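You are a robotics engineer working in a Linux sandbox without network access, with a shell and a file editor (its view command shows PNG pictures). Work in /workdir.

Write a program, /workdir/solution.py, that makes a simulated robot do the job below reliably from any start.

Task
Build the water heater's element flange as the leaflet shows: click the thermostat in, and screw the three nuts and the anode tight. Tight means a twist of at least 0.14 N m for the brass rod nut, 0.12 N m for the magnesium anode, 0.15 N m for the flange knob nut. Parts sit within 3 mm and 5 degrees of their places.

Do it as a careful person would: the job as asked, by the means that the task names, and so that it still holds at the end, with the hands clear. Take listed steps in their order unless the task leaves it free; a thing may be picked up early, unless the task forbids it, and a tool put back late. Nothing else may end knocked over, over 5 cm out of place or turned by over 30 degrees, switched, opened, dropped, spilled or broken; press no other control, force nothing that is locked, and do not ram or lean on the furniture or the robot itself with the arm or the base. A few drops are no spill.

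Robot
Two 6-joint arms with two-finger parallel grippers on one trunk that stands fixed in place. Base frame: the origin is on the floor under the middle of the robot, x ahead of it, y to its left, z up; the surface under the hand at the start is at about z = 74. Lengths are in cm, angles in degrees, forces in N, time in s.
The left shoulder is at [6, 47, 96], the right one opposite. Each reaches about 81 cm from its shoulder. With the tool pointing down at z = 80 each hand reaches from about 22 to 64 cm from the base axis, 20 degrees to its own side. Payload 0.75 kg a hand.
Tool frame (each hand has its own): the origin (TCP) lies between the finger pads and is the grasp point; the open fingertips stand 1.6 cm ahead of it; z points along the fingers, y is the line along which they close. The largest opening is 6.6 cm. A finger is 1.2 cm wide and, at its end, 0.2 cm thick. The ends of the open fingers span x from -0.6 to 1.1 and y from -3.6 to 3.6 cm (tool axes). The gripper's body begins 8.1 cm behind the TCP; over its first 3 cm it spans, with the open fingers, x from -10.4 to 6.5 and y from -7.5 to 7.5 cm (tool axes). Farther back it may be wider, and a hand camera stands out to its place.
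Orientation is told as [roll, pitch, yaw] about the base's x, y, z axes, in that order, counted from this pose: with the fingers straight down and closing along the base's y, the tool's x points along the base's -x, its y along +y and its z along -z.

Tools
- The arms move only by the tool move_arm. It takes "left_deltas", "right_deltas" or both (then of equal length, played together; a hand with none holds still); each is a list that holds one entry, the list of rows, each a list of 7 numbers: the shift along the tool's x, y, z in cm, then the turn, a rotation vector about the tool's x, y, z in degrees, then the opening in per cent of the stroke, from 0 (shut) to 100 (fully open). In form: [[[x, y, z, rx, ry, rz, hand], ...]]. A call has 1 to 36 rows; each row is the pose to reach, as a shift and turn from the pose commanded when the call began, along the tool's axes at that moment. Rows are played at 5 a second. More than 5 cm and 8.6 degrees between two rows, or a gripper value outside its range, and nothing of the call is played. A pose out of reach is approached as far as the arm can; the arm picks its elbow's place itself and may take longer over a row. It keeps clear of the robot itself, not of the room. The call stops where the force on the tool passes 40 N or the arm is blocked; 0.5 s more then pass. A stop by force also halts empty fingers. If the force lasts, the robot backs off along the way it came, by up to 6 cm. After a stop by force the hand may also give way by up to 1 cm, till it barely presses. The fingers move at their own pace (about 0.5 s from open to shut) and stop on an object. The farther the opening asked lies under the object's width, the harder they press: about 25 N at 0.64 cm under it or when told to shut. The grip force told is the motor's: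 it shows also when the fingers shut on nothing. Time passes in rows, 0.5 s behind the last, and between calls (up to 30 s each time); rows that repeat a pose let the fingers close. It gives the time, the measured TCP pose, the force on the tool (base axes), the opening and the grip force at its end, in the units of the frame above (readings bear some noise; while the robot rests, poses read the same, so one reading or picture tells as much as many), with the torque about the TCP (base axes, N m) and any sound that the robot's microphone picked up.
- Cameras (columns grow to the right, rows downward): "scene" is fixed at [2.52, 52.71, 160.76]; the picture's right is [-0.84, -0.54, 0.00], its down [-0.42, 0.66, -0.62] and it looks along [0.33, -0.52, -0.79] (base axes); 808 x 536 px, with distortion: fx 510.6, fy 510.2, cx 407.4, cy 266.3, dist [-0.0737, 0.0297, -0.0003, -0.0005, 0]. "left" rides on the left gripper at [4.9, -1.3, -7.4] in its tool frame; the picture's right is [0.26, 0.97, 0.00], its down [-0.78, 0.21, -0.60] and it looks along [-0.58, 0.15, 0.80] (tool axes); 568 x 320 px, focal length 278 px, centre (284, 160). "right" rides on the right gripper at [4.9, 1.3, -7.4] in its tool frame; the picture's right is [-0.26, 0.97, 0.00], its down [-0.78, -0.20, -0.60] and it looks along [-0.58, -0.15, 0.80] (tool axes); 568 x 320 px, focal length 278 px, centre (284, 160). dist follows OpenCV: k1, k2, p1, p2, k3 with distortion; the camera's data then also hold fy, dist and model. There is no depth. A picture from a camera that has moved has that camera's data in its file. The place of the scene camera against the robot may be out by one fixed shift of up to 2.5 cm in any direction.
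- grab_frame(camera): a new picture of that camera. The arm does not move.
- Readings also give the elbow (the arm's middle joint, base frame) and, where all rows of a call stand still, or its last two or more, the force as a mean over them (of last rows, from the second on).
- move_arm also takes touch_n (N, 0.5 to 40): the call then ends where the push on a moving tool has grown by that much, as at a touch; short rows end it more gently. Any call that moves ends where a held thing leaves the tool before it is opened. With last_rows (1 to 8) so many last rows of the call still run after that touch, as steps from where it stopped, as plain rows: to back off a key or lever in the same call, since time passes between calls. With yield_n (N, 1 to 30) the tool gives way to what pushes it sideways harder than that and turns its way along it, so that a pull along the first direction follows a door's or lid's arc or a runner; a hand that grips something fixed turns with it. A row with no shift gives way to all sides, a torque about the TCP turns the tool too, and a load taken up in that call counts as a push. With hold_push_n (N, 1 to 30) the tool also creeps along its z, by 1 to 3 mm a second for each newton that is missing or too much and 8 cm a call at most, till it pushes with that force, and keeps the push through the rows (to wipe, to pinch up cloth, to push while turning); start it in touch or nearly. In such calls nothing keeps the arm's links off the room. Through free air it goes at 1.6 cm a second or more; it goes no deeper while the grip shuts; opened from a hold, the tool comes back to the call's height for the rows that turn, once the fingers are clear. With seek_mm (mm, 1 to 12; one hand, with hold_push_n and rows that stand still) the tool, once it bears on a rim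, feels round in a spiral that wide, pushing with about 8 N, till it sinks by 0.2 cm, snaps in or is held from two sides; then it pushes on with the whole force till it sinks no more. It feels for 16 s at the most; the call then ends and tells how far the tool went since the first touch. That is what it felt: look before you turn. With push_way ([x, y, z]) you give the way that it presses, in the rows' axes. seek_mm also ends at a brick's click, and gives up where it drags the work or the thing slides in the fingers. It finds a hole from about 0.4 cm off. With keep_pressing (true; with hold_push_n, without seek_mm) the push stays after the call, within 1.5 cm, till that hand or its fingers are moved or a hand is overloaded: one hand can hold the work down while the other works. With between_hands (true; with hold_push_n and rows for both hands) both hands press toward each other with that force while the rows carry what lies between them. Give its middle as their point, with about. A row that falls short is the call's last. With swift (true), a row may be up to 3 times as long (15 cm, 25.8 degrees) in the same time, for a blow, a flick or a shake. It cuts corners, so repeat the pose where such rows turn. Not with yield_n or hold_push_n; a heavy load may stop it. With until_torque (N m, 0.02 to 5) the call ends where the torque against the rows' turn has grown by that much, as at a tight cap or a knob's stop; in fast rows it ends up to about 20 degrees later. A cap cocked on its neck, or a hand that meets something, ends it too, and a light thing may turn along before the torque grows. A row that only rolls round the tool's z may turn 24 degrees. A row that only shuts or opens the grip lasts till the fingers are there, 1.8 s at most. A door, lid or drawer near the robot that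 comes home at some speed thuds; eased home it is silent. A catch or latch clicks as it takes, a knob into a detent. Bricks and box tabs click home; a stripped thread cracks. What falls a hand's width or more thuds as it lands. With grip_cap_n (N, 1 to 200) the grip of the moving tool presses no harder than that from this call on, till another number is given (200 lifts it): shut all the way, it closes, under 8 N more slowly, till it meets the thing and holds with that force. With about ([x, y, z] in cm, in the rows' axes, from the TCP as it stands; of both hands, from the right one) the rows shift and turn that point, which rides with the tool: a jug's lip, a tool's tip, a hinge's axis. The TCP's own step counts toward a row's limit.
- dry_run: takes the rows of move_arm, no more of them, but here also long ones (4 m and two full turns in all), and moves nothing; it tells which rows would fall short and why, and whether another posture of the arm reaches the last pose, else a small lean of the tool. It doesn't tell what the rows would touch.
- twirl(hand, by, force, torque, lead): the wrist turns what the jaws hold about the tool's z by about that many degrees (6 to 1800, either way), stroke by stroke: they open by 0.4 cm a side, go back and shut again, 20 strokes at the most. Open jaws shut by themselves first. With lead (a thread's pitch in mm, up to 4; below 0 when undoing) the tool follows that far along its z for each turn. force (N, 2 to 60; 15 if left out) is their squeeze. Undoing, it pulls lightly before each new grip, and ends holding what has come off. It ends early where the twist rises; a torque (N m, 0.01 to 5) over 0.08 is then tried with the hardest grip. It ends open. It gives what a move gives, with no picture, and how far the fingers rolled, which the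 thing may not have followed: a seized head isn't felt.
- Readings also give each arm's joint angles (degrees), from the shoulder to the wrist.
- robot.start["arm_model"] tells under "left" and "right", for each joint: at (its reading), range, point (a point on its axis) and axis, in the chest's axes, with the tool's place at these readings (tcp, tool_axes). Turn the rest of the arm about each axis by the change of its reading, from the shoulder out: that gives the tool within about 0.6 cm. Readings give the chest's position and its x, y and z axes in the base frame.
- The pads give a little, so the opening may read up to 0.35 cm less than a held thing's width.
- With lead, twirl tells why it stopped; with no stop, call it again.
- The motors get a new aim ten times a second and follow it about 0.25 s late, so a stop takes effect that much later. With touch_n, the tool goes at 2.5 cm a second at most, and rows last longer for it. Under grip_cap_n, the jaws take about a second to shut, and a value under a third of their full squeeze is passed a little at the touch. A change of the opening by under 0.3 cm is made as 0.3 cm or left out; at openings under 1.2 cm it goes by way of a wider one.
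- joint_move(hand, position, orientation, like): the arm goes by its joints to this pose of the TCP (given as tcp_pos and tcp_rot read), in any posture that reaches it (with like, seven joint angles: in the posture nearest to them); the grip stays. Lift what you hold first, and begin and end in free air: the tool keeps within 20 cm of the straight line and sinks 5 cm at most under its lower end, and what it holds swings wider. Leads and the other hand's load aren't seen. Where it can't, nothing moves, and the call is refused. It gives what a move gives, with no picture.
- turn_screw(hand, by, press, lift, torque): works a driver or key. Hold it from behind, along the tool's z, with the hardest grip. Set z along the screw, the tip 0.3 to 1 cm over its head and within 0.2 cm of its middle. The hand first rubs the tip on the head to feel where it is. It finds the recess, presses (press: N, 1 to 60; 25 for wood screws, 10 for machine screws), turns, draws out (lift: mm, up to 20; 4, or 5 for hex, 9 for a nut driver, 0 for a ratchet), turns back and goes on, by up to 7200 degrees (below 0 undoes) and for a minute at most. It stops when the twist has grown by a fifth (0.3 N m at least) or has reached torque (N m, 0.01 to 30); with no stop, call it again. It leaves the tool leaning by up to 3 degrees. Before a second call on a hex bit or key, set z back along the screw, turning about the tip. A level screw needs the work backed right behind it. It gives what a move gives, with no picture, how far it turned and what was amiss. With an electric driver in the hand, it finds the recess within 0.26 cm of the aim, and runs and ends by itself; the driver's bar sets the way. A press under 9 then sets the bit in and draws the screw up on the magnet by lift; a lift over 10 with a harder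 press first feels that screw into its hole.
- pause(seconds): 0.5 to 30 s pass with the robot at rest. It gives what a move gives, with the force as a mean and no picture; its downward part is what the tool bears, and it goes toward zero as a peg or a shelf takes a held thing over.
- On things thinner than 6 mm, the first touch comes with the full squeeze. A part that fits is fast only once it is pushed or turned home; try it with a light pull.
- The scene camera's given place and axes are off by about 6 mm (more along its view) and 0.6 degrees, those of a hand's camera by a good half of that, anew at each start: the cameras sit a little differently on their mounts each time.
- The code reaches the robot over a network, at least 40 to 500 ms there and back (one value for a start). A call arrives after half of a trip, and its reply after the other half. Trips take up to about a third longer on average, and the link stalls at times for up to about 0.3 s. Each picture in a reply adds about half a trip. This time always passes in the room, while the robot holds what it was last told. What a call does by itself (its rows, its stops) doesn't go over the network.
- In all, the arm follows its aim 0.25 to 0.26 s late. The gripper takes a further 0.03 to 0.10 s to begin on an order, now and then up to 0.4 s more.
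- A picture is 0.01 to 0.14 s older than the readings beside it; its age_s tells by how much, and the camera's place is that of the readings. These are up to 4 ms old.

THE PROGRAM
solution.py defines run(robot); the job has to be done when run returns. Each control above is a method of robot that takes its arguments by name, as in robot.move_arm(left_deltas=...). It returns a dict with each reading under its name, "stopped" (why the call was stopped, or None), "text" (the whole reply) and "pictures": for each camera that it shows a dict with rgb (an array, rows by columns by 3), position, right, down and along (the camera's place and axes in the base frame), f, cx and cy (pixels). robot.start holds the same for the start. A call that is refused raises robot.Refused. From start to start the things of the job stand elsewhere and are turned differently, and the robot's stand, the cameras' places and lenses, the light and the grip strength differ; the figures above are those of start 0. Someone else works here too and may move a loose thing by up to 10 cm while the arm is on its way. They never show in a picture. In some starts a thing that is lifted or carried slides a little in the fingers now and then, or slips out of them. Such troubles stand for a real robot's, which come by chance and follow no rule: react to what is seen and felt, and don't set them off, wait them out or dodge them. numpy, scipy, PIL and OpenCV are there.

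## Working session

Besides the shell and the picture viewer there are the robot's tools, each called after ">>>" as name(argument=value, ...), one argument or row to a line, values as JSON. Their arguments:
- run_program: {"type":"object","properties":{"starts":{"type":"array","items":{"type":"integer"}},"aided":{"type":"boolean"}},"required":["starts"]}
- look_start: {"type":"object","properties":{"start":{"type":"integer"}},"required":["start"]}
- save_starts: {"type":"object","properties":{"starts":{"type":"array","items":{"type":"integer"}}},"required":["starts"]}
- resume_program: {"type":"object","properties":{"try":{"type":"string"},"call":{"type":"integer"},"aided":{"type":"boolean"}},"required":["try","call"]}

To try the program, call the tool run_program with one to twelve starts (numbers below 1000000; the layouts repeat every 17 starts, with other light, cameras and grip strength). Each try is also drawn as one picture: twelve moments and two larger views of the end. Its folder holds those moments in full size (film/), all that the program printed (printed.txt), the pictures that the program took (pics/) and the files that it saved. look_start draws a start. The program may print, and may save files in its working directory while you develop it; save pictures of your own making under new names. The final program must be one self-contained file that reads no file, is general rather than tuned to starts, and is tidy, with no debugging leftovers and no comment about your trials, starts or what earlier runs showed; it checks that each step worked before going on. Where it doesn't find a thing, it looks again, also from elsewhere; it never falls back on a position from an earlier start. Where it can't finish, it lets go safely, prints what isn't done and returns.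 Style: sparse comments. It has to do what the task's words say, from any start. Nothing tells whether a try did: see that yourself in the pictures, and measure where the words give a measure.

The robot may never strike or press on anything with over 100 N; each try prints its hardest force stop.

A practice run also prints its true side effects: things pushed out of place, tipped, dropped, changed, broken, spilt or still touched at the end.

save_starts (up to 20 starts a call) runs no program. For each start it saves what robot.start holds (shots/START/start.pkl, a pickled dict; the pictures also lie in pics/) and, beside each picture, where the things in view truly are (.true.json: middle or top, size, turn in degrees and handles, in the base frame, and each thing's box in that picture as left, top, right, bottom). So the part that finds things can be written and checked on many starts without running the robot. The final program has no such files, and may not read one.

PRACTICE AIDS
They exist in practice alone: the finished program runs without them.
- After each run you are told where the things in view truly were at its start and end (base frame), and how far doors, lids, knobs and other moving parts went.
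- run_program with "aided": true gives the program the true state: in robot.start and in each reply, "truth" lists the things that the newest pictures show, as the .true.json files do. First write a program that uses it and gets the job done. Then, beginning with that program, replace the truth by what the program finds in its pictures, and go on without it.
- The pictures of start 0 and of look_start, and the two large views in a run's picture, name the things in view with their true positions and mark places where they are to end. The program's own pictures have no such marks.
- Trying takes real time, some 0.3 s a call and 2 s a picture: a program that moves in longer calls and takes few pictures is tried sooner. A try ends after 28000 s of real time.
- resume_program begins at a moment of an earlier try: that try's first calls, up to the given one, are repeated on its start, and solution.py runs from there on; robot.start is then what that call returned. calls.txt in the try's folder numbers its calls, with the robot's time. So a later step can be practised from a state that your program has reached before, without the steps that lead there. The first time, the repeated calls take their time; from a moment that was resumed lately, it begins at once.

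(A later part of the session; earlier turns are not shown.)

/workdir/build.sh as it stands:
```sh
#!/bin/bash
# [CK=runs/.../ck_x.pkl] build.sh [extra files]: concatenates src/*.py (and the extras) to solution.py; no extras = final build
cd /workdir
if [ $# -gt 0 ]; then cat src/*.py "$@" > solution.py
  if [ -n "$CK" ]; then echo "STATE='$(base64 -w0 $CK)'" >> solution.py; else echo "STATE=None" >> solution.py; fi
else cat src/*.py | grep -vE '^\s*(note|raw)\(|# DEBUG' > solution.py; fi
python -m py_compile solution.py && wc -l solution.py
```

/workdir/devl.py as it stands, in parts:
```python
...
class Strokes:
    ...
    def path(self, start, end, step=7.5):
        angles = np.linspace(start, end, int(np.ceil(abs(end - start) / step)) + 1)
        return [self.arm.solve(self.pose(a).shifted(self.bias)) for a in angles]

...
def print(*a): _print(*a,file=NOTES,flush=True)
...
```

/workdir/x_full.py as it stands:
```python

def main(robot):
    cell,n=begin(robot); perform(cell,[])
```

>>> run_program(
  starts=[119,120,121,122,123,124,125,126,127,128,129,130],
  aided=false,
)

```text
start 119: the program ran to its end; ended at 1347 s after 730 calls; force stops 0; side effects: none; picture: runs/035_start119/film.png
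truly, at the start (base frame, cm): ceramic element block middle [56.4, 29.4, 76.2], turned 129.0 degrees; ceramic element block middle [23.7, 3.9, 76.2], turned -37.0 degrees; ceramic element block middle [28.7, 36.1, 76.2], turned -136.0 degrees; ceramic element block middle [53.0, 20.3, 76.2], turned 147.0 degrees; ceramic element block middle [46.0, 40.2, 76.2], turned 49.0 degrees; sheathed flange middle [45.5, -19.0, 82.7], turned -90.0 degrees; flange gasket middle [32.8, -39.6, 75.5], turned -108.0 degrees; stem thermostat middle [34.5, 36.5, 81.1], turned -90.0 degrees; brass rod nut middle [45.9, 28.6, 75.6], turned 14.0 degrees; flange knob nut middle [24.8, -14.8, 76.1], turned 125.0 degrees; flange knob nut middle [32.5, -25.7, 76.1], turned -97.0 degrees; magnesium anode middle [50.5, -33.5, 84.2], turned -90.0 degrees; element carrier middle [43.5, 2.5, 83.8], turned -90.0 degrees; heater flange work board middle [40.5, 2.5, 76.7], turned -90.0 degrees
truly, at the end (base frame, cm): sheathed flange middle [43.3, 2.1, 86.3], turned -91.0 degrees; flange gasket middle [43.2, 2.1, 79.4], turned -138.0 degrees; flange knob nut middle [43.5, 9.2, 80.0], turned -11.0 degrees; flange knob nut middle [43.2, -4.8, 80.0], turned -129.0 degrees; magnesium anode middle [44.4, -1.0, 89.2], turned 0.0 degrees
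Attempt 1: the right arm stopped: stopped in row 8 (right hand): the held thing left the tool; the commanded pose is now the measured one
The element flange is built.

start 120: the program ran to its end; ended at 1616 s after 819 calls; force stops 0; side effects: none; picture: runs/035_start120/film.png
truly, at the start (base frame, cm): ceramic element block middle [58.8, 32.4, 76.2], turned 56.0 degrees; ceramic element block middle [26.9, 4.3, 76.0], turned -36.0 degrees; ceramic element block middle [46.4, 40.6, 76.2], turned -153.0 degrees; ceramic element block middle [56.7, 21.3, 76.2], turned 71.0 degrees; ceramic element block middle [47.6, 30.1, 76.2], turned 47.0 degrees; sheathed flange middle [50.5, -19.0, 82.7], turned -90.0 degrees; flange gasket middle [30.6, -22.9, 75.5], turned 142.0 degrees; stem thermostat middle [39.5, 36.5, 81.1], turned -90.0 degrees; brass rod nut middle [61.0, 3.4, 75.6], turned -76.0 degrees; flange knob nut middle [28.5, 16.1, 76.1], turned 110.0 degrees; flange knob nut middle [32.3, -39.8, 76.1], turned 64.0 degrees; magnesium anode middle [55.5, -33.5, 84.2], turned -90.0 degrees; heater flange work board middle [45.5, 2.5, 76.7], turned -90.0 degrees; element carrier middle [48.5, 2.5, 83.8], turned -90.0 degrees
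truly, at the end (base frame, cm): sheathed flange middle [48.3, 2.5, 86.3], turned -91.0 degrees; flange gasket middle [48.3, 2.5, 79.4], turned 52.0 degrees; stem thermostat middle [44.8, 0.5, 82.2], turned -91.0 degrees; flange knob nut middle [48.4, 9.4, 80.0], turned 34.0 degrees; flange knob nut middle [48.1, -4.6, 80.0], turned 91.0 degrees; magnesium anode middle [49.4, -0.6, 89.2], turned 0.0 degrees
Attempt 1: the right arm stopped: stopped in row 5 (right hand): the held thing left the tool; the commanded pose is now the measured one
The element flange is built.

start 121: the program ran to its end; ended at 1627 s after 758 calls; force stops 0; side effects: none; picture: runs/035_start121/film.png
truly, at the start (base frame, cm): ceramic element block middle [36.1, 42.3, 76.2], turned 99.0 degrees; ceramic element block middle [30.8, -0.3, 76.2], turned 159.0 degrees; ceramic element block middle [38.1, 19.4, 76.2], turned -114.0 degrees; ceramic element block middle [34.1, 28.4, 76.2], turned -105.0 degrees; ceramic element block middle [28.1, 37.0, 76.2], turned 58.0 degrees; sheathed flange middle [46.0, -18.1, 82.7], turned 103.0 degrees; flange gasket middle [38.4, -42.8, 75.5], turned -11.0 degrees; stem thermostat middle [34.5, 36.5, 81.1], turned -90.0 degrees; brass rod nut middle [55.0, 35.7, 75.6], turned 38.0 degrees; flange knob nut middle [23.8, 9.5, 76.1], turned -147.0 degrees; flange knob nut middle [23.5, -28.7, 76.1], turned -145.0 degrees; magnesium anode middle [50.5, -33.5, 84.2], turned -90.0 degrees; element carrier middle [43.5, 2.5, 83.8], turned -90.0 degrees; heater flange work board middle [40.5, 2.5, 76.7], turned -90.0 degrees; element flange leaflet middle [74.0, 11.0, 87.3], turned -99.0 degrees
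truly, at the end (base frame, cm): sheathed flange middle [43.2, 2.3, 86.3], turned -92.0 degrees; flange gasket middle [43.2, 2.3, 79.4], turned 157.0 degrees; flange knob nut middle [43.5, 9.3, 80.0], turned 122.0 degrees; flange knob nut middle [43.1, -4.6, 80.0], turned 31.0 degrees; magnesium anode middle [44.3, -0.8, 89.2], turned 0.0 degrees
The element flange is built.

start 122: the program ran to its end; ended at 1696 s after 854 calls; force stops 0; side effects: none; picture: runs/035_start122/film.png
truly, at the start (base frame, cm): ceramic element block middle [36.2, 16.1, 76.2], turned 178.0 degrees; ceramic element block middle [42.2, 27.4, 76.2], turned 12.0 degrees; ceramic element block middle [63.7, 30.9, 76.2], turned -74.0 degrees; ceramic element block middle [37.0, 36.4, 76.2], turned -39.0 degrees; ceramic element block middle [31.1, 23.9, 75.8], turned -9.0 degrees; sheathed flange middle [55.5, -19.0, 82.7], turned -90.0 degrees; flange gasket middle [54.8, -43.7, 75.3], turned 134.0 degrees; stem thermostat middle [44.5, 36.5, 81.1], turned -90.0 degrees; brass rod nut middle [40.2, 6.9, 75.6], turned -176.0 degrees; flange knob nut middle [65.2, -32.4, 76.1], turned -68.0 degrees; flange knob nut middle [44.4, 0.4, 76.1], turned -177.0 degrees; magnesium anode middle [60.5, -33.5, 84.2], turned -90.0 degrees; heater flange work board middle [50.5, 2.5, 76.7], turned -90.0 degrees; element carrier middle [53.5, 2.5, 83.8], turned -90.0 degrees
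truly, at the end (base frame, cm): sheathed flange middle [53.2, 2.2, 86.3], turned -93.0 degrees; flange gasket middle [53.3, 2.2, 79.4], turned -71.0 degrees; stem thermostat middle [49.7, 0.4, 82.2], turned -92.0 degrees; flange knob nut middle [52.9, -4.7, 80.0], turned 172.0 degrees; flange knob nut middle [53.5, 9.3, 80.0], turned -9.0 degrees; magnesium anode middle [54.3, -0.9, 89.2], turned 5.0 degrees; heater flange work board middle [50.5, 2.5, 76.7], turned -90.0 degrees; element carrier middle [53.2, 2.3, 83.8], turned -92.0 degrees; element flange leaflet middle [83.0, 6.0, 87.3], turned -95.0 degrees
Attempt 1: the left arm stopped: stopped in row 6 (left hand): the held thing left the tool; the commanded pose is now the measured one
Attempt 1: the left arm stopped: stopped in row 5 (left hand): the held thing left the tool; the commanded pose is now the measured one
Attempt 1: no free way for the left arm
Attempt 2: no free way for the left arm
Attempt 3: no free way for the left arm
The element flange is built.

start 123: the program ran to its end; ended at 1623 s after 759 calls; force stops 0; side effects: none; picture: runs/035_start123/film.png
truly, at the start (base frame, cm): ceramic element block middle [37.4, -8.2, 76.2], turned -3.0 degrees; ceramic element block middle [56.9, 33.2, 76.2], turned 131.0 degrees; ceramic element block middle [32.7, 29.0, 76.2], turned -8.0 degrees; ceramic element block middle [57.3, 23.7, 76.2], turned 65.0 degrees; ceramic element block middle [48.1, 40.1, 76.2], turned 6.0 degrees; sheathed flange middle [49.2, -23.1, 82.7], turned 1.0 degrees; flange gasket middle [45.7, -42.8, 75.5], turned 41.0 degrees; stem thermostat middle [44.5, 31.5, 81.1], turned -90.0 degrees; brass rod nut middle [60.4, 15.9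, 75.6], turned 130.0 degrees; flange knob nut middle [37.8, -21.7, 76.1], turned 132.0 degrees; flange knob nut middle [40.8, -1.3, 76.1], turned 99.0 degrees; magnesium anode middle [60.5, -38.5, 84.2], turned -90.0 degrees; heater flange work board middle [50.5, -2.5, 76.7], turned -90.0 degrees; element carrier middle [53.5, -2.5, 83.8], turned -90.0 degrees
truly, at the end (base frame, cm): sheathed flange middle [53.4, -2.8, 86.3], turned -91.0 degrees; flange gasket middle [53.4, -2.9, 79.4], turned -151.0 degrees; flange knob nut middle [53.1, -9.7, 80.0], turned 148.0 degrees; flange knob nut middle [53.5, 4.3, 80.0], turned -1.0 degrees; magnesium anode middle [54.5, -5.9, 89.2], turned -2.0 degrees
The element flange is built.

start 124: the program ran to its end; ended at 1446 s after 716 calls; force stops 0; side effects: none; picture: runs/035_start124/film.png
truly, at the start (base frame, cm): ceramic element block middle [52.1, 34.6, 76.2], turned 19.0 degrees; ceramic element block middle [45.8, 41.8, 76.2], turned 0.0 degrees; ceramic element block middle [60.9, 4.1, 76.2], turned -123.0 degrees; ceramic element block middle [39.2, 28.5, 76.2], turned -170.0 degrees; ceramic element block middle [29.8, 10.2, 76.2], turned -119.0 degrees; sheathed flange middle [50.5, -19.0, 82.7], turned -90.0 degrees; flange gasket middle [40.5, -38.5, 75.5], turned -105.0 degrees; stem thermostat middle [39.5, 36.5, 81.1], turned -90.0 degrees; brass rod nut middle [35.4, 44.7, 75.6], turned 58.0 degrees; flange knob nut middle [34.9, 3.4, 76.1], turned 153.0 degrees; flange knob nut middle [29.9, -4.7, 76.1], turned -99.0 degrees; magnesium anode middle [55.5, -33.5, 84.2], turned -90.0 degrees; heater flange work board middle [45.5, 2.5, 76.7], turned -90.0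 degrees; element carrier middle [48.5, 2.5, 83.8], turned -90.0 degrees
truly, at the end (base frame, cm): sheathed flange middle [48.5, 2.5, 86.3], turned -90.0 degrees; flange gasket middle [48.5, 2.5, 79.4], turned -153.0 degrees; stem thermostat middle [45.2, 0.5, 82.2], turned -91.0 degrees; flange knob nut middle [48.6, 9.5, 80.0], turned -89.0 degrees; flange knob nut middle [48.6, -4.5, 80.0], turned 62.0 degrees; magnesium anode middle [49.7, -0.6, 89.2], turned -1.0 degrees
The element flange is built.

start 125: the program ran to its end; ended at 1649 s after 740 calls; force stops 0; side effects: none; picture: runs/035_start125/film.png
truly, at the start (base frame, cm): ceramic element block middle [24.4, 22.1, 76.2], turned 90.0 degrees; ceramic element block middle [25.9, 40.1, 76.2], turned 65.0 degrees; ceramic element block middle [32.6, 7.9, 76.2], turned -170.0 degrees; ceramic element block middle [48.8, 34.4, 76.2], turned 88.0 degrees; ceramic element block middle [39.9, 37.9, 76.2], turned 73.0 degrees; sheathed flange middle [45.5, -19.0, 82.7], turned -90.0 degrees; flange gasket middle [39.6, -37.0, 75.5], turned 143.0 degrees; stem thermostat middle [34.5, 36.5, 81.1], turned -90.0 degrees; brass rod nut middle [39.1, 31.6, 75.6], turned 173.0 degrees; flange knob nut middle [19.3, -2.8, 75.2], turned -92.0 degrees; flange knob nut middle [29.4, -4.7, 76.1], turned 131.0 degrees; magnesium anode middle [50.5, -33.5, 84.2], turned -90.0 degrees; element carrier middle [43.5, 2.5, 83.8], turned -90.0 degrees; heater flange work board middle [40.5, 2.5, 76.7], turned -90.0 degrees; element flange leaflet middle [70.9, -2.0, 87.3], turned -92.0 degrees
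truly, at the end (base frame, cm): sheathed flange middle [43.3, 2.4, 86.3], turned -89.0 degrees; flange gasket middle [43.2, 2.4, 79.4], turned 115.0 degrees; flange knob nut middle [43.4, -4.6, 80.0], turned 42.0 degrees; flange knob nut middle [43.3, 9.4, 80.0], turned 30.0 degrees; magnesium anode middle [44.5, -0.6, 89.2], turned 0.0 degrees
Attempt 1: the block is not where it was
The element flange is built.

start 126: the program ran to its end; ended at 1428 s after 716 calls; force stops 0; side effects: none; picture: runs/035_start126/film.png
truly, at the start (base frame, cm): ceramic element block middle [29.2, 3.6, 76.2], turned 101.0 degrees; ceramic element block middle [31.5, 27.7, 76.2], turned 137.0 degrees; ceramic element block middle [36.7, 9.6, 76.2], turned 45.0 degrees; ceramic element block middle [47.9, 31.1, 76.2], turned -179.0 degrees; ceramic element block middle [55.6, 31.1, 76.2], turned 75.0 degrees; sheathed flange middle [50.5, -19.0, 82.7], turned -90.0 degrees; flange gasket middle [45.7, -41.7, 75.5], turned 172.0 degrees; stem thermostat middle [39.5, 36.5, 81.1], turned -90.0 degrees; brass rod nut middle [59.5, 24.1, 75.6], turned -16.0 degrees; flange knob nut middle [32.0, -34.1, 76.1], turned -52.0 degrees; flange knob nut middle [59.4, -6.8, 76.1], turned -53.0 degrees; magnesium anode middle [55.5, -33.5, 84.2], turned -90.0 degrees; element carrier middle [48.5, 2.5, 83.8], turned -90.0 degrees; heater flange work board middle [45.5, 2.5, 76.7], turned -90.0 degrees
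truly, at the end (base frame, cm): sheathed flange middle [48.4, 2.6, 86.3], turned -90.0 degrees; flange gasket middle [48.4, 2.5, 79.4], turned -13.0 degrees; flange knob nut middle [48.4, 9.5, 80.0], turned -115.0 degrees; flange knob nut middle [57.4, 2.1, 76.1], turned -54.0 degrees; magnesium anode middle [55.5, -33.5, 84.2], turned -90.0 degrees
Attempt 1: the knob is not where it was
Attempt 1: no knob was found
Attempt 2: no knob was found
Attempt 3: no knob was found
Attempt 4: no knob was found
Attempt 5: no knob was found
Attempt 6: no knob was found
Giving up: too many mishaps
Not done: knob nut 2, anode

start 127: the program ran to its end; ended at 1335 s after 700 calls; force stops 0; side effects: none; picture: runs/035_start127/film.png
truly, at the start (base frame, cm): ceramic element block middle [43.8, 37.4, 76.2], turned 131.0 degrees; ceramic element block middle [32.3, -9.9, 76.2], turned 155.0 degrees; ceramic element block middle [29.3, 33.6, 76.2], turned 128.0 degrees; ceramic element block middle [38.2, 11.0, 76.2], turned -81.0 degrees; ceramic element block middle [51.2, 31.6, 76.2], turned 21.0 degrees; sheathed flange middle [50.5, -24.0, 82.7], turned -90.0 degrees; flange gasket middle [33.0, -37.8, 75.5], turned 43.0 degrees; stem thermostat middle [39.5, 31.5, 81.1], turned -90.0 degrees; brass rod nut middle [36.6, 4.3, 75.6], turned -93.0 degrees; flange knob nut middle [46.9, 14.4, 76.1], turned -114.0 degrees; flange knob nut middle [67.0, -27.0, 75.2], turned -97.0 degrees; magnesium anode middle [55.5, -38.5, 84.2], turned -90.0 degrees; heater flange work board middle [45.5, -2.5, 76.7], turned -90.0 degrees; element carrier middle [48.5, -2.5, 83.8], turned -90.0 degrees
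truly, at the end (base frame, cm): sheathed flange middle [46.5, -3.2, 86.3], turned -102.0 degrees; flange gasket middle [46.5, -3.3, 79.4], turned 21.0 degrees; flange knob nut middle [47.8, 3.8, 80.0], turned -52.0 degrees; flange knob nut middle [67.0, -27.0, 75.2], turned -97.0 degrees; magnesium anode middle [55.5, -38.5, 84.2], turned -90.0 degrees
Attempt 1: the nut does not show on its thread
Attempt 2: the nut does not show on its thread
Attempt 1: no grip for the knob
Attempt 2: no grip for the knob
Attempt 3: no grip for the knob
Attempt 4: no grip for the knob
Attempt 5: no grip for the knob
Attempt 6: no grip for the knob
Giving up: too many mishaps
Not done: knob nut 2, anode

start 128: the program ran to its end; ended at 1763 s after 936 calls; force stops 0; side effects: none; picture: runs/035_start128/film.png
truly, at the start (base frame, cm): ceramic element block middle [45.1, 31.7, 76.2], turned 76.0 degrees; ceramic element block middle [37.8, 41.9, 76.2], turned 166.0 degrees; ceramic element block middle [56.7, 8.2, 76.2], turned -73.0 degrees; ceramic element block middle [33.4, 22.1, 76.2], turned 37.0 degrees; ceramic element block middle [30.4, -0.4, 76.2], turned 159.0 degrees; sheathed flange middle [43.6, -21.3, 82.7], turned 80.0 degrees; flange gasket middle [26.7, -33.0, 75.5], turned -175.0 degrees; stem thermostat middle [34.5, 36.5, 81.1], turned -90.0 degrees; brass rod nut middle [51.8, 36.8, 75.6], turned 13.0 degrees; flange knob nut middle [55.1, -0.5, 76.1], turned -28.0 degrees; flange knob nut middle [27.1, 13.3, 76.1], turned 113.0 degrees; magnesium anode middle [50.5, -33.5, 84.2], turned -90.0 degrees; heater flange work board middle [40.5, 2.5, 76.7], turned -90.0 degrees; element carrier middle [43.5, 2.5, 83.8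], turned -90.0 degrees
truly, at the end (base frame, cm): sheathed flange middle [43.2, 2.0, 86.3], turned -91.0 degrees; flange gasket middle [43.2, 2.0, 79.4], turned 130.0 degrees; flange knob nut middle [43.4, 9.1, 80.0], turned -138.0 degrees; flange knob nut middle [43.1, -4.8, 80.0], turned -42.0 degrees; magnesium anode middle [44.3, -1.1, 89.2], turned 0.0 degrees
The element flange is built.

start 129: the program ran to its end; ended at 1505 s after 736 calls; force stops 0; side effects: none; picture: runs/035_start129/film.png
truly, at the start (base frame, cm): ceramic element block middle [49.6, 38.4, 76.2], turned 35.0 degrees; ceramic element block middle [38.8, 0.3, 76.2], turned 92.0 degrees; ceramic element block middle [62.1, -1.3, 76.2], turned 84.0 degrees; ceramic element block middle [27.7, 34.1, 76.2], turned -31.0 degrees; ceramic element block middle [33.1, 41.9, 76.2], turned -108.0 degrees; sheathed flange middle [52.5, -17.9, 82.7], turned 164.0 degrees; flange gasket middle [30.8, -22.0, 75.5], turned -68.0 degrees; stem thermostat middle [39.5, 36.5, 81.1], turned -90.0 degrees; brass rod nut middle [49.8, 22.2, 75.6], turned -169.0 degrees; flange knob nut middle [32.4, -32.0, 76.1], turned 78.0 degrees; flange knob nut middle [31.8, 0.8, 76.1], turned -99.0 degrees; magnesium anode middle [55.5, -33.5, 84.2], turned -90.0 degrees; element carrier middle [48.5, 2.5, 83.8], turned -90.0 degrees; heater flange work board middle [45.5, 2.5, 76.7], turned -90.0 degrees
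truly, at the end (base frame, cm): sheathed flange middle [48.6, 2.4, 86.3], turned -91.0 degrees; flange gasket middle [48.6, 2.4, 79.4], turned -160.0 degrees; stem thermostat middle [45.1, 0.5, 82.2], turned -91.0 degrees; flange knob nut middle [48.5, -4.5, 80.0], turned 112.0 degrees; flange knob nut middle [48.6, 9.5, 80.0], turned -168.0 degrees; magnesium anode middle [49.8, -0.7, 89.2], turned -10.0 degrees
The element flange is built.

start 130: the program ran to its end; ended at 1640 s after 802 calls; force stops 1, the hardest at 40 N; side effects: none; picture: runs/035_start130/film.png
truly, at the start (base frame, cm): ceramic element block middle [55.8, 19.8, 76.2], turned 42.0 degrees; ceramic element block middle [65.8, 11.7, 76.2], turned 10.0 degrees; ceramic element block middle [37.2, 38.7, 76.2], turned -18.0 degrees; ceramic element block middle [56.7, 39.1, 76.2], turned -47.0 degrees; ceramic element block middle [37.5, 8.8, 76.2], turned 25.0 degrees; sheathed flange middle [58.4, -19.5, 82.7], turned -78.0 degrees; flange gasket middle [37.8, -27.8, 75.5], turned 79.0 degrees; stem thermostat middle [44.5, 36.5, 81.1], turned -90.0 degrees; brass rod nut middle [31.0, 24.5, 75.2], turned 97.0 degrees; flange knob nut middle [33.8, -7.9, 76.1], turned -167.0 degrees; flange knob nut middle [55.8, -42.2, 76.1], turned -123.0 degrees; magnesium anode middle [60.5, -33.5, 84.2], turned -90.0 degrees; element carrier middle [53.5, 2.5, 83.8], turned -90.0 degrees; heater flange work board middle [50.5, 2.5, 76.7], turned -90.0 degrees
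truly, at the end (base frame, cm): sheathed flange middle [53.4, 2.3, 86.3], turned -92.0 degrees; flange gasket middle [53.4, 2.2, 79.4], turned 28.0 degrees; stem thermostat middle [50.0, 0.4, 82.2], turned -91.0 degrees; flange knob nut middle [53.5, 9.4, 80.0], turned 4.0 degrees; flange knob nut middle [53.3, -4.6, 80.0], turned 175.0 degrees; magnesium anode middle [54.5, -0.9, 89.2], turned -9.0 degrees
Attempt 1: the right arm stopped: stopped in row 5 (right hand): the force on the tool passed its limit at 40 N (the readings are from after the stop); the commanded pose is now the measured one
The element flange is built.
```

```bash
cd /workdir; ls runs/035_start126 runs/035_start126/film; ls runs/035_start126/pics | wc -l; tail -5 runs/035_start126/calls.txt | cut -c1-300
```

```text
runs/035_start126:
calls.txt
film
film.png
pics
printed.txt
solution.py

runs/035_start126/film:
00_0s.png
01_50s.png
02_94s.png
03_158s.png
04_255s.png
05_355s.png
06_541s.png
07_717s.png
08_894s.png
09_1106s.png
10_1217s.png
11_1428s.png
542
712 1421.2 s move_arm
713 1421.6 s grab_frame
714 1424.4 s move_arm
715 1424.7 s grab_frame
716 1428.0 s move_arm
```

View /workdir/runs/035_start126/film.png

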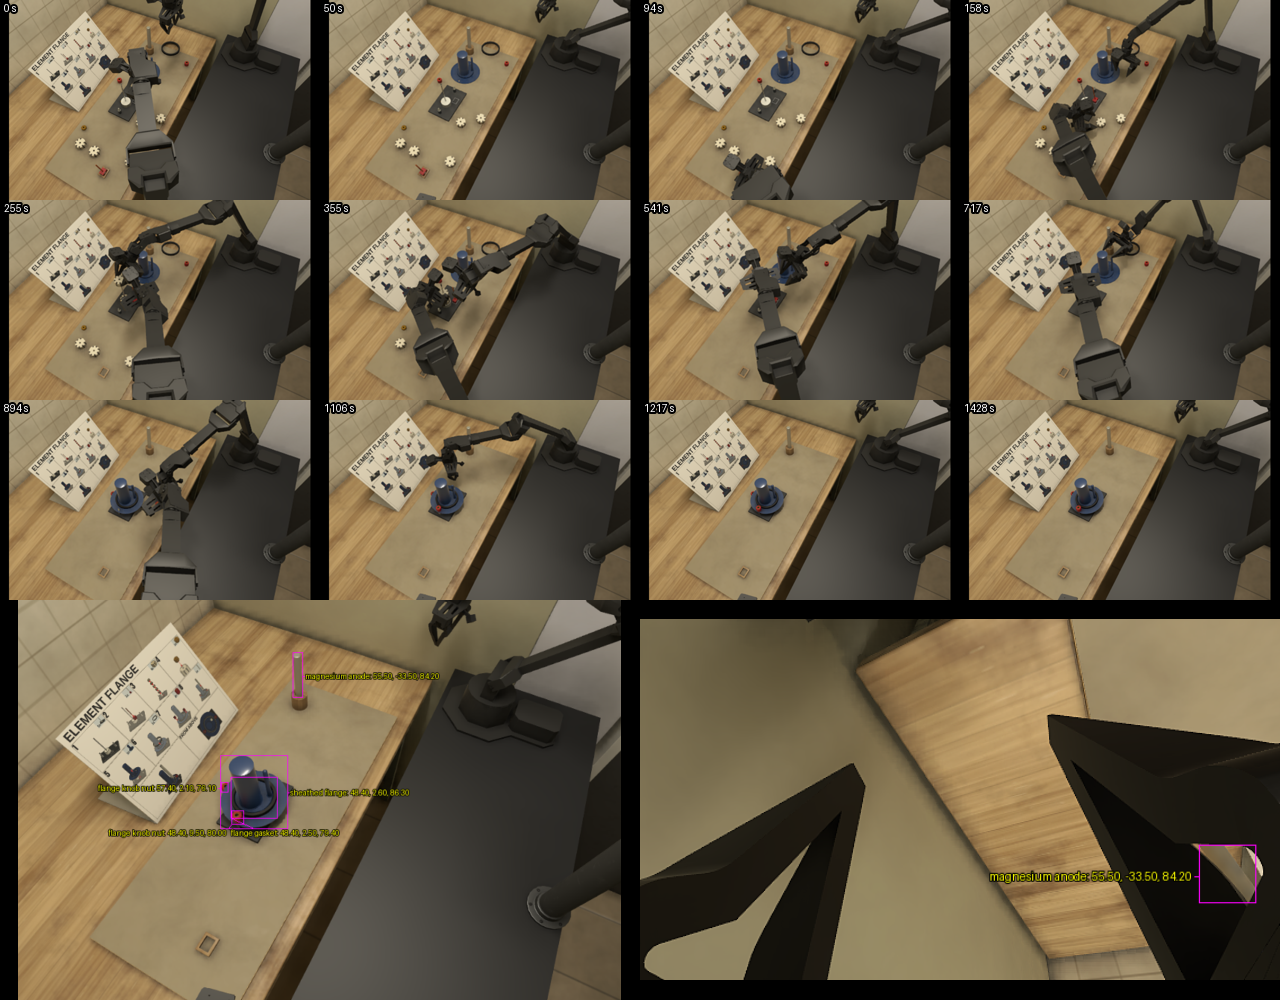

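View /workdir/runs/035_start127/film.png

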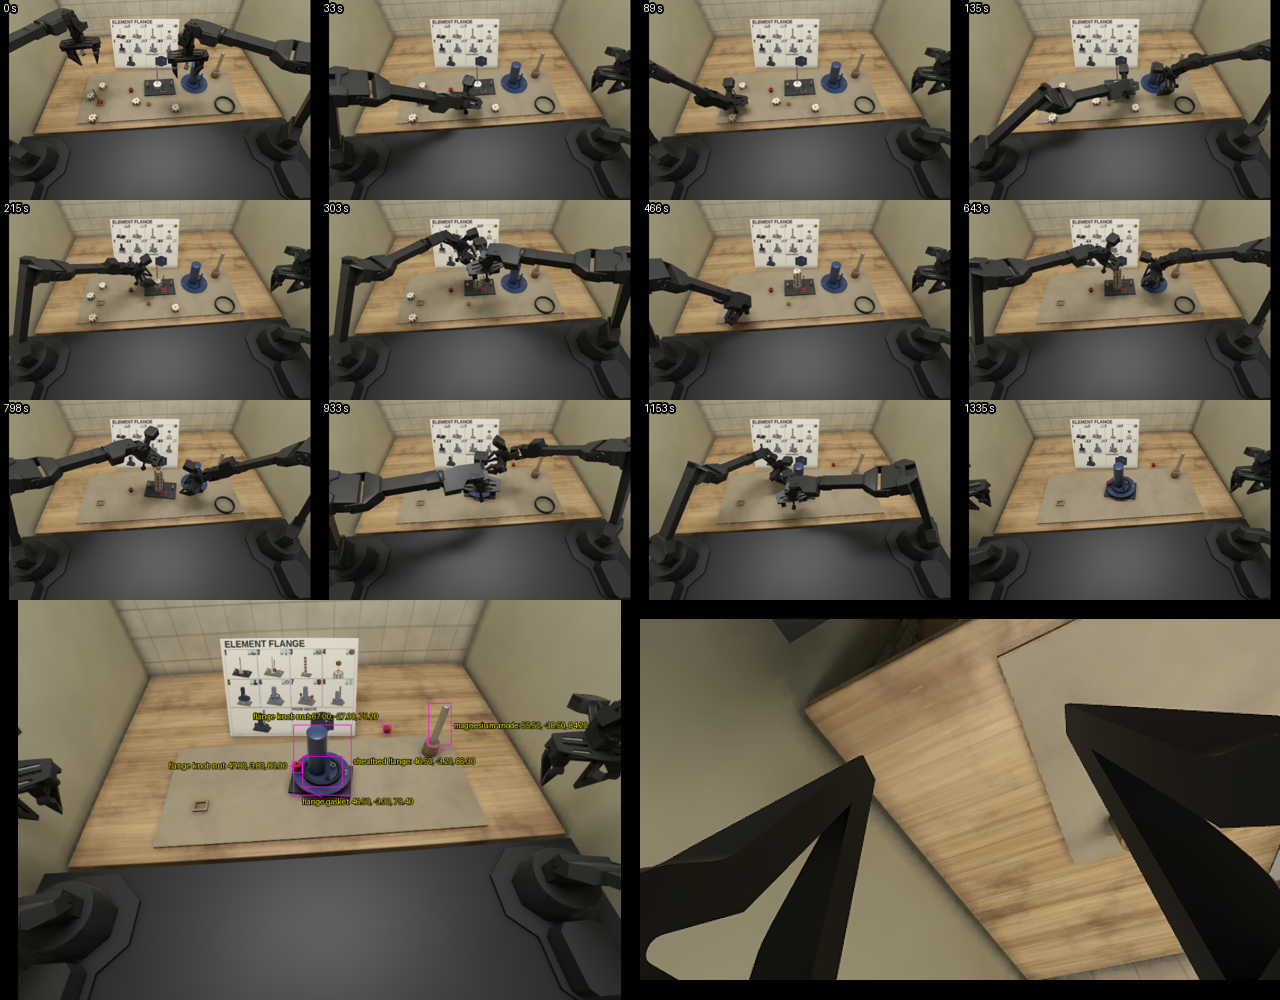

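```bash
cd /workdir && ls runs/035_start127/pics | head -8; cat runs/035_start127/pics/$(ls runs/035_start127/pics | grep json | sed -n 10p); echo; grep -v "move_arm\|grab_frame" runs/035_start1{22,27,30}/calls.txt | head -20; cat runs/035_start127/printed.txt | head -3; sed -n 380,385p runs/035_start127/calls.txt
```

```text
000_left.json
000_left.png
000_right.json
000_right.png
000_scene.json
000_scene.png
004_left.json
004_left.png
{"position": [22.07, -2.75, 93.15], "right": [-0.0759, 0.9966, -0.0332], "down": [0.5676, 0.0705, 0.8203], "along": [0.8198, 0.0435, -0.5709], "f": 277.5, "cx": 284.0, "cy": 160.0, "age_s": 0.017}
runs/035_start122/calls.txt:1 0.8 s joint_move
runs/035_start122/calls.txt:5 5.9 s joint_move
runs/035_start122/calls.txt:159 254.7 s joint_move
runs/035_start122/calls.txt:266 424.3 s joint_move
runs/035_start122/calls.txt:361 642.6 s joint_move
runs/035_start122/calls.txt:700 1326.0 s joint_move
runs/035_start122/calls.txt:706 1333.2 s joint_move
runs/035_start122/calls.txt:845 1668.1 s joint_move
runs/035_start127/calls.txt:1 0.8 s joint_move
runs/035_start127/calls.txt:5 6.2 s joint_move
runs/035_start127/calls.txt:395 723.0 s joint_move
runs/035_start127/calls.txt:422 765.0 s joint_move
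runs/035_start127/calls.txt:428 773.7 s joint_move
runs/035_start127/calls.txt:462 832.4 s joint_move
runs/035_start127/calls.txt:468 842.2 s joint_move
runs/035_start127/calls.txt:636 1176.9 s joint_move
runs/035_start127/calls.txt:645 1190.4 s joint_move
runs/035_start130/calls.txt:1 0.8 s joint_move
runs/035_start130/calls.txt:5 6.8 s joint_move
runs/035_start130/calls.txt:350 687.4 s joint_move
Attempt 1: the nut does not show on its thread
Attempt 2: the nut does not show on its thread
Attempt 1: no grip for the knob
380 690.3 s grab_frame
381 690.6 s grab_frame
382 693.5 s move_arm
383 694.8 s move_arm
384 699.5 s move_arm
385 700.8 s move_arm
```

```bash
cd /workdir && cp solution.py tmp/final_v1.py && ./build.sh x_tools.py x_full.py && cp solution.py devl.py
```

```text
2209 solution.py
```

>>> run_program(
  starts=[122,126,127,130],
  aided=true,
)

```text
start 122: the program ran to its end; ended at 1625 s after 811 calls; force stops 0; side effects: none; picture: runs/036_start122/film.png
truly, at the start (base frame, cm): ceramic element block middle [36.2, 16.1, 76.2], turned 178.0 degrees; ceramic element block middle [42.2, 27.4, 76.2], turned 12.0 degrees; ceramic element block middle [63.7, 30.9, 76.2], turned -74.0 degrees; ceramic element block middle [37.0, 36.4, 76.2], turned -39.0 degrees; ceramic element block middle [31.1, 23.9, 75.8], turned -9.0 degrees; sheathed flange middle [55.5, -19.0, 82.7], turned -90.0 degrees; flange gasket middle [54.8, -43.7, 75.3], turned 134.0 degrees; stem thermostat middle [44.5, 36.5, 81.1], turned -90.0 degrees; brass rod nut middle [40.2, 6.9, 75.6], turned -176.0 degrees; flange knob nut middle [65.2, -32.4, 76.1], turned -68.0 degrees; flange knob nut middle [44.4, 0.4, 76.1], turned -177.0 degrees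; magnesium anode middle [60.5, -33.5, 84.2], turned -90.0 degrees; heater flange work board middle [50.5, 2.5, 76.7], turned -90.0 degrees; element carrier middle [53.5, 2.5, 83.8], turned -90.0 degrees
truly, at the end (base frame, cm): sheathed flange middle [53.0, 2.2, 86.3], turned -93.0 degrees; flange gasket middle [53.0, 2.3, 79.4], turned -71.0 degrees; stem thermostat middle [49.6, 0.4, 82.2], turned -93.0 degrees; flange knob nut middle [52.7, -4.7, 80.0], turned 180.0 degrees; flange knob nut middle [53.4, 9.2, 80.0], turned -18.0 degrees; magnesium anode middle [54.0, -1.0, 89.2], turned 9.0 degrees; heater flange work board middle [50.5, 2.5, 76.7], turned -90.0 degrees; element carrier middle [53.1, 2.3, 83.8], turned -93.0 degrees; element flange leaflet middle [83.0, 6.0, 87.3], turned -95.0 degrees
CRASH
sim 1624.6 calls 811

start 126: the program ran to its end; ended at 1627 s after 747 calls; force stops 0; side effects: none; picture: runs/036_start126/film.png
truly, at the start (base frame, cm): ceramic element block middle [29.2, 3.6, 76.2], turned 101.0 degrees; ceramic element block middle [31.5, 27.7, 76.2], turned 137.0 degrees; ceramic element block middle [36.7, 9.6, 76.2], turned 45.0 degrees; ceramic element block middle [47.9, 31.1, 76.2], turned -179.0 degrees; ceramic element block middle [55.6, 31.1, 76.2], turned 75.0 degrees; sheathed flange middle [50.5, -19.0, 82.7], turned -90.0 degrees; flange gasket middle [45.7, -41.7, 75.5], turned 172.0 degrees; stem thermostat middle [39.5, 36.5, 81.1], turned -90.0 degrees; brass rod nut middle [59.5, 24.1, 75.6], turned -16.0 degrees; flange knob nut middle [32.0, -34.1, 76.1], turned -52.0 degrees; flange knob nut middle [59.4, -6.8, 76.1], turned -53.0 degrees; magnesium anode middle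 [55.5, -33.5, 84.2], turned -90.0 degrees; element carrier middle [48.5, 2.5, 83.8], turned -90.0 degrees; heater flange work board middle [45.5, 2.5, 76.7], turned -90.0 degrees
truly, at the end (base frame, cm): sheathed flange middle [48.2, 2.3, 86.3], turned -92.0 degrees; flange gasket middle [48.3, 2.4, 79.4], turned -16.0 degrees; stem thermostat middle [44.8, 0.3, 82.2], turned -92.0 degrees; flange knob nut middle [48.1, -4.8, 80.0], turned -132.0 degrees; flange knob nut middle [48.5, 9.2, 80.0], turned -20.0 degrees; magnesium anode middle [49.3, -0.8, 89.2], turned -8.0 degrees
sim 1627.1 calls 747

start 127: the program ran to its end; ended at 1751 s after 882 calls; force stops 0; side effects: none; picture: runs/036_start127/film.png
truly, at the start (base frame, cm): ceramic element block middle [43.8, 37.4, 76.2], turned 131.0 degrees; ceramic element block middle [32.3, -9.9, 76.2], turned 155.0 degrees; ceramic element block middle [29.3, 33.6, 76.2], turned 128.0 degrees; ceramic element block middle [38.2, 11.0, 76.2], turned -81.0 degrees; ceramic element block middle [51.2, 31.6, 76.2], turned 21.0 degrees; sheathed flange middle [50.5, -24.0, 82.7], turned -90.0 degrees; flange gasket middle [33.0, -37.8, 75.5], turned 43.0 degrees; stem thermostat middle [39.5, 31.5, 81.1], turned -90.0 degrees; brass rod nut middle [36.6, 4.3, 75.6], turned -93.0 degrees; flange knob nut middle [46.9, 14.4, 76.1], turned -114.0 degrees; flange knob nut middle [67.0, -27.0, 75.2], turned -97.0 degrees; magnesium anode middle [55.5, -38.5, 84.2], turned -90.0 degrees; heater flange work board middle [45.5, -2.5, 76.7], turned -90.0 degrees; element carrier middle [48.5, -2.5, 83.8], turned -90.0 degrees
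truly, at the end (base frame, cm): sheathed flange middle [48.5, -2.5, 86.3], turned -91.0 degrees; flange gasket middle [48.5, -2.6, 79.4], turned 8.0 degrees; stem thermostat middle [45.1, -4.4, 82.2], turned -90.0 degrees; flange knob nut middle [48.6, 4.6, 80.0], turned 55.0 degrees; flange knob nut middle [48.4, -9.4, 80.0], turned -109.0 degrees; magnesium anode middle [49.6, -5.6, 89.2], turned 0.0 degrees
sim 1751.2 calls 882

start 130: the program ran to its end; ended at 1456 s after 699 calls; force stops 0; side effects: none; picture: runs/036_start130/film.png
truly, at the start (base frame, cm): ceramic element block middle [55.8, 19.8, 76.2], turned 42.0 degrees; ceramic element block middle [65.8, 11.7, 76.2], turned 10.0 degrees; ceramic element block middle [37.2, 38.7, 76.2], turned -18.0 degrees; ceramic element block middle [56.7, 39.1, 76.2], turned -47.0 degrees; ceramic element block middle [37.5, 8.8, 76.2], turned 25.0 degrees; sheathed flange middle [58.4, -19.5, 82.7], turned -78.0 degrees; flange gasket middle [37.8, -27.8, 75.5], turned 79.0 degrees; stem thermostat middle [44.5, 36.5, 81.1], turned -90.0 degrees; brass rod nut middle [31.0, 24.5, 75.2], turned 97.0 degrees; flange knob nut middle [33.8, -7.9, 76.1], turned -167.0 degrees; flange knob nut middle [55.8, -42.2, 76.1], turned -123.0 degrees; magnesium anode middle [60.5, -33.5, 84.2], turned -90.0 degrees; element carrier middle [53.5, 2.5, 83.8], turned -90.0 degrees; heater flange work board middle [50.5, 2.5, 76.7], turned -90.0 degrees
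truly, at the end (base frame, cm): sheathed flange middle [53.4, 2.3, 86.3], turned -92.0 degrees; flange gasket middle [53.4, 2.3, 79.4], turned 33.0 degrees; flange knob nut middle [53.5, 9.4, 80.0], turned 5.0 degrees; flange knob nut middle [53.1, -4.6, 80.0], turned 179.0 degrees; magnesium anode middle [54.5, -0.8, 89.2], turned -10.0 degrees
sim 1456.3 calls 699
```

```bash
cd /workdir; grep -E "HEARD|TROUBLE|While|Traceback" runs/036_*/notes.txt | cut -c1-200; tail -32 runs/036_start122/notes.txt | cut -c1-220; echo; sed -n '/===== knob nut 2/,/===== anode/p' runs/036_start126/notes.txt | grep -E "inspect|seen|plan|pre|TROUBLE" | cut -c1-200;  sed -n '/===== knob nut 2/,/===== anode/p' runs/036_start127/notes.txt | grep -E "inspect|seen|plan|pre|TROUBLE" | cut -c1-200
```

```text
runs/036_start122/notes.txt: 136 #80 HEARD snap
runs/036_start122/notes.txt:Traceback (most recent call last):
runs/036_start126/notes.txt: 128 #62 HEARD snap
runs/036_start127/notes.txt: 141 #77 HEARD snap
runs/036_start130/notes.txt: 111 #59 HEARD snap
1458 #749/230 twist 0.19 89.37 [-0.15  0.04 -0.02] 2.01 F[-6.4, -9.4, 0.2] M[0.07, 0.08, 0.14] False
1472 #753/230 twist 0.15 89.71 [-0.09  0.04 -0.  ] 2.01 F[-4.5, -8.4, -0.3] M[0.09, 0.08, 0.1] False
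1484 #757/230 twist 0.18 90.00 [-0.17  0.06 -0.01] 2.01 F[-7.3, -10.5, -0.2] M[0.16, -0.25, 0.12] False
1488 #761/232 turns 0.84 err [ 0.24  0.1  -0.14] yaw -0.0/7.0 lean 0.0/0 [ 1.41 -3.04  5.11] (150.45 0.53) (51.55 0.94) [-0.02 -0.01 -0.03] [-0.75 -1.37 -1.58]
1500 #764/232 twist 0.20 90.26 [-0.06  0.01 -0.22] 2.01 F[-6.6, -9.3, -1.8] M[0.18, -0.25, 0.15] False
1514 #768/232 twist 0.18 89.63 [-0.05  0.01 -0.1 ] 2.01 F[-4.9, -8.9, 0.4] M[0.11, 0.12, 0.13] False
1527 #772/232 twist 0.22 90.20 [-0.07 -0.   -0.14] 2.01 F[-5.4, -9.7, -0.1] M[0.11, -0.01, 0.17] False
1531 #776/234 turns 0.82 err [ 0.31  0.1  -0.14] yaw 0.0/96.0 lean 0.0/0 [ 1.38 -3.05  5.01] (149.23 0.53) (55.09 0.93) [ 0.03 -0.04  0.03] [-0.77 -1.38 -1.57]
1541 #779/234 twist 0.19 89.77 [-0.07  0.07 -0.  ] 2.01 F[-7.4, -10.6, -1.6] M[0.12, 0.11, 0.13] False
1553 #783/234 twist 0.19 89.97 [-0.04  0.07  0.  ] 2.01 F[-6.5, -9.5, 0.0] M[0.18, -0.13, 0.14] False
1565 #787/234 twist 0.21 89.68 [-0.05  0.05 -0.02] 2.01 F[-6.4, -9.4, -0.8] M[0.09, 0.01, 0.16] False
1569 #791/236 turns 0.82 err [ 0.37  0.13 -0.14] yaw 0.0/186.0 lean 0.0/0 [ 1.43 -3.02  4.91] (142.31 0.50) (55.16 0.93) [ 0.03 -0.01  0.  ] [-0.74 -1.35 -1.59]
1582 #794/236 twist 0.40 89.98 [ 0.01  0.01 -0.01] 2.01 F[-6.2, -10.1, -0.4] M[0.08, -0.1, 0.35] False
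1597 #798/236 twist 0.40 89.77 [0.1  0.   0.02] 2.01 F[-5.3, -8.1, 0.8] M[0.13, -0.02, 0.36] False
1609 #802/236 twist 0.40 89.91 [ 0.09 -0.    0.  ] 2.01 F[-5.0, -9.4, -0.4] M[0.14, -0.04, 0.35] False
1619 #806/236 twist -0.11 45.00 [0.01 0.03 0.05] 1.98 F[5.6, 6.4, -0.6] M[-0.2, -0.01, -0.11] False
1621 #810/238 turns 0.80 err [ 0.28  0.17 -0.15] yaw 0.0/99.0 lean 0.0/0 [ 1.36 -3.08  4.9 ] (142.15 0.50) (54.33 0.94) [ 0.03 -0.02 -0.07] [-0.73 -1.33 -1.59]
CHECKPOINT anode call 811
Traceback (most recent call last):
  File "solution.py", line 2164, in run
    try: main(robot)
         ~~~~^^^^^^^
  File "solution.py", line 2208, in main
    cell,n=begin(robot); perform(cell,[])
                         ~~~~~~~^^^^^^^^^
  File "solution.py", line 2205, in perform
    for arm in cell.arms: cell.travel(arm,REST)
                          ~~~~~~~~~~~^^^^^^^^^^
  File "solution.py", line 933, in travel
    raise Trouble(f"no free way for the {arm.side} arm")
<run_path>.Trouble: no free way for the left arm


1075 #524/175 inspect knob right 0.80 err [ 0.59 -0.27 -0.43] yaw -0.0/38.0 lean 0.0/0 [-15.91 -36.87  -0.43]
1075 #524/176 seen 0.80 err [ 0.59 -0.27 -0.43] yaw -0.0/38.0 lean 0.0/0 [-15.91 -36.87  -0.43]
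1075 #524/176 plan knob 0.86 right -80 34 30.00 [ 0.   -7.    4.57]
1084 #527/177 pre 0.49 err [ 0.47 -0.66 -0.37] yaw -0.0/38.0 lean 0.1/0
1147 #628/224 inspect knob right 0.74 err [0.08 0.14 0.08] yaw -3.8/-7.0 lean 90.0/90 [ 17.48 -24.28   0.38]
1152 #630/225 inspect knob right 0.75 err [ 0.21 -0.1   0.06] yaw -5.7/-7.0 lean 90.0/90 [ 17.61 -24.48   0.36]
1152 #630/226 seen 0.75 err [ 0.21 -0.1   0.06] yaw -5.7/-7.0 lean 90.0/90 [ 17.61 -24.48   0.36]
1152 #630/226 plan knob 0.58 right 0 122 120.00 [ -0.1  -17.04   1.3 ]
1163 #633/227 pre 0.71 err [0.1  0.09 0.03] yaw -6.9/-7.0 lean 90.1/90
1191 #648/230 inspect knob right 0.78 err [-0.02 -0.15  0.09] yaw 119.6/120.0 lean 90.0/90 [ -0.32 -17.1    1.29]
1194 #650/231 inspect knob right 0.76 err [ 0.09 -0.21  0.07] yaw 121.5/120.0 lean 90.0/90 [ -0.18 -17.13   1.27]
1194 #650/232 seen 0.76 err [ 0.09 -0.21  0.07] yaw 121.5/120.0 lean 90.0/90 [ -0.18 -17.13   1.27]
1194 #650/232 plan knob 0.60 right 0 70 90.00 [ 0.   -7.    4.57]
1200 #653/233 pre 0.64 err [ 0.15 -0.02  0.06] yaw 120.1/120.0 lean 90.0/90
```

```bash
cd /workdir && sed -n 366,440p runs/035_start127/calls.txt | awk '{printf "%s:%s:%s ", $1,$2,substr($4,1,2)}'; echo; cat > mont.py <<'E'
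import sys,glob,cv2,numpy as np,os
d,a,b=sys.argv[1],int(sys.argv[2]),int(sys.argv[3]); side=sys.argv[4] if len(sys.argv)>4 else ''
fs=[f for f in sorted(glob.glob(d+'/pics/*%s.png'%side)) if a<=int(os.path.basename(f)[:3])<=b]
ims=[]
for f in fs[:20]:
    im=cv2.imread(f)
    if 'scene' not in f: im=np.ascontiguousarray(im[::-1,::-1])
    im=cv2.resize(im,(426,240),interpolation=cv2.INTER_AREA); cv2.putText(im,os.path.basename(f)[:-4],(150,16),0,0.55,(0,255,255),2); ims.append(im)
while len(ims)%4: ims.append(0*ims[0])
cv2.imwrite('tmp/a.png',np.vstack([np.hstack(ims[i:i+4]) for i in range(0,len(ims),4)])); print(len(fs))
E
ls runs/035_start127/pics | grep png | awk -F_ '$1>=340 && $1<=440' | tr '\n' ' '
```

```text
366:654.7:mo 367:658.9:mo 368:660.2:mo 369:664.5:mo 370:665.9:mo 371:670.0:mo 372:671.4:mo 373:675.3:mo 374:676.6:mo 375:680.7:mo 376:682.1:mo 377:686.0:mo 378:687.3:mo 379:690.0:mo 380:690.3:gr 381:690.6:gr 382:693.5:mo 383:694.8:mo 384:699.5:mo 385:700.8:mo 386:705.0:mo 387:706.3:mo 388:710.3:mo 389:711.8:mo 390:716.1:mo 391:717.4:mo 392:719.7:mo 393:720.8:mo 394:722.1:mo 395:723.0:jo 396:724.7:mo 397:726.0:mo 398:729.0:mo 399:730.1:mo 400:732.2:mo 401:732.4:gr 402:732.9:gr 403:734.4:mo 404:735.7:mo 405:737.9:mo 406:739.2:mo 407:740.5:mo 408:741.8:mo 409:742.0:gr 410:742.4:gr 411:744.5:mo 412:745.8:mo 413:746.0:gr 414:746.4:gr 415:749.5:mo 416:753.8:mo 417:758.2:mo 418:759.5:mo 419:761.9:mo 420:763.0:mo 421:764.1:mo 422:765.0:jo 423:766.9:mo 424:768.3:mo 425:770.3:mo 426:771.4:mo 427:772.8:mo 428:773.7:jo 429:775.6:mo 430:776.9:mo 431:779.9:mo 432:781.2:mo 433:783.1:mo 434:783.3:gr 435:783.8:gr 436:785.4:mo 437:786.7:mo 438:788.8:mo 439:789.9:mo 440:791.1:mo 
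341_left.png 342_right.png 347_left.png 348_right.png 352_left.png 357_right.png 363_right.png 366_left.png 367_right.png 373_left.png 374_right.png 377_left.png 378_right.png 387_right.png 388_left.png 392_right.png 393_left.png 398_right.png 399_left.png 405_right.png 406_left.png 410_right.png 411_left.png 428_right.png 429_left.png 
```

```bash
cd /workdir && grep -n "grab_frame" runs/035_start127/calls.txt | awk '{print $1,$2}' | awk -F: '$1>300 && $1<480{printf "%s ", $2}'; echo; ls runs/035_start127/pics | grep png | awk -F_ '$1>=300 && $1<=520' | tr '\n' ' '; python mont.py runs/035_start127 352 429
```

```text
305 504.1 306 504.5 310 514.1 314 526.6 320 534.3 323 542.9 324 543.2 329 551.5 330 551.8 333 555.3 334 555.6 343 573.7 344 574.0 347 577.6 348 578.0 353 606.2 354 606.5 359 634.7 360 635.0 363 647.3 364 647.6 380 690.3 381 690.6 401 732.4 402 732.9 409 742.0 410 742.4 413 746.0 414 746.4 434 783.3 435 783.8 445 798.4 446 798.9 449 802.6 450 802.9 474 851.9 475 852.2 478 858.6 
300_right.png 302_left.png 303_right.png 309_left.png 310_right.png 313_left.png 316_left.png 321_left.png 326_left.png 327_right.png 332_left.png 333_right.png 338_left.png 339_right.png 341_left.png 342_right.png 347_left.png 348_right.png 352_left.png 357_right.png 363_right.png 366_left.png 367_right.png 373_left.png 374_right.png 377_left.png 378_right.png 387_right.png 388_left.png 392_right.png 393_left.png 398_right.png 399_left.png 405_right.png 406_left.png 410_right.png 411_left.png 428_right.png 429_left.png 450_right.png 451_left.png 458_right.png 459_left.png 462_right.png 463_left.png 484_right.png 485_left.png 495_right.png 497_left.png 500_right.png 501_left.png 21
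```

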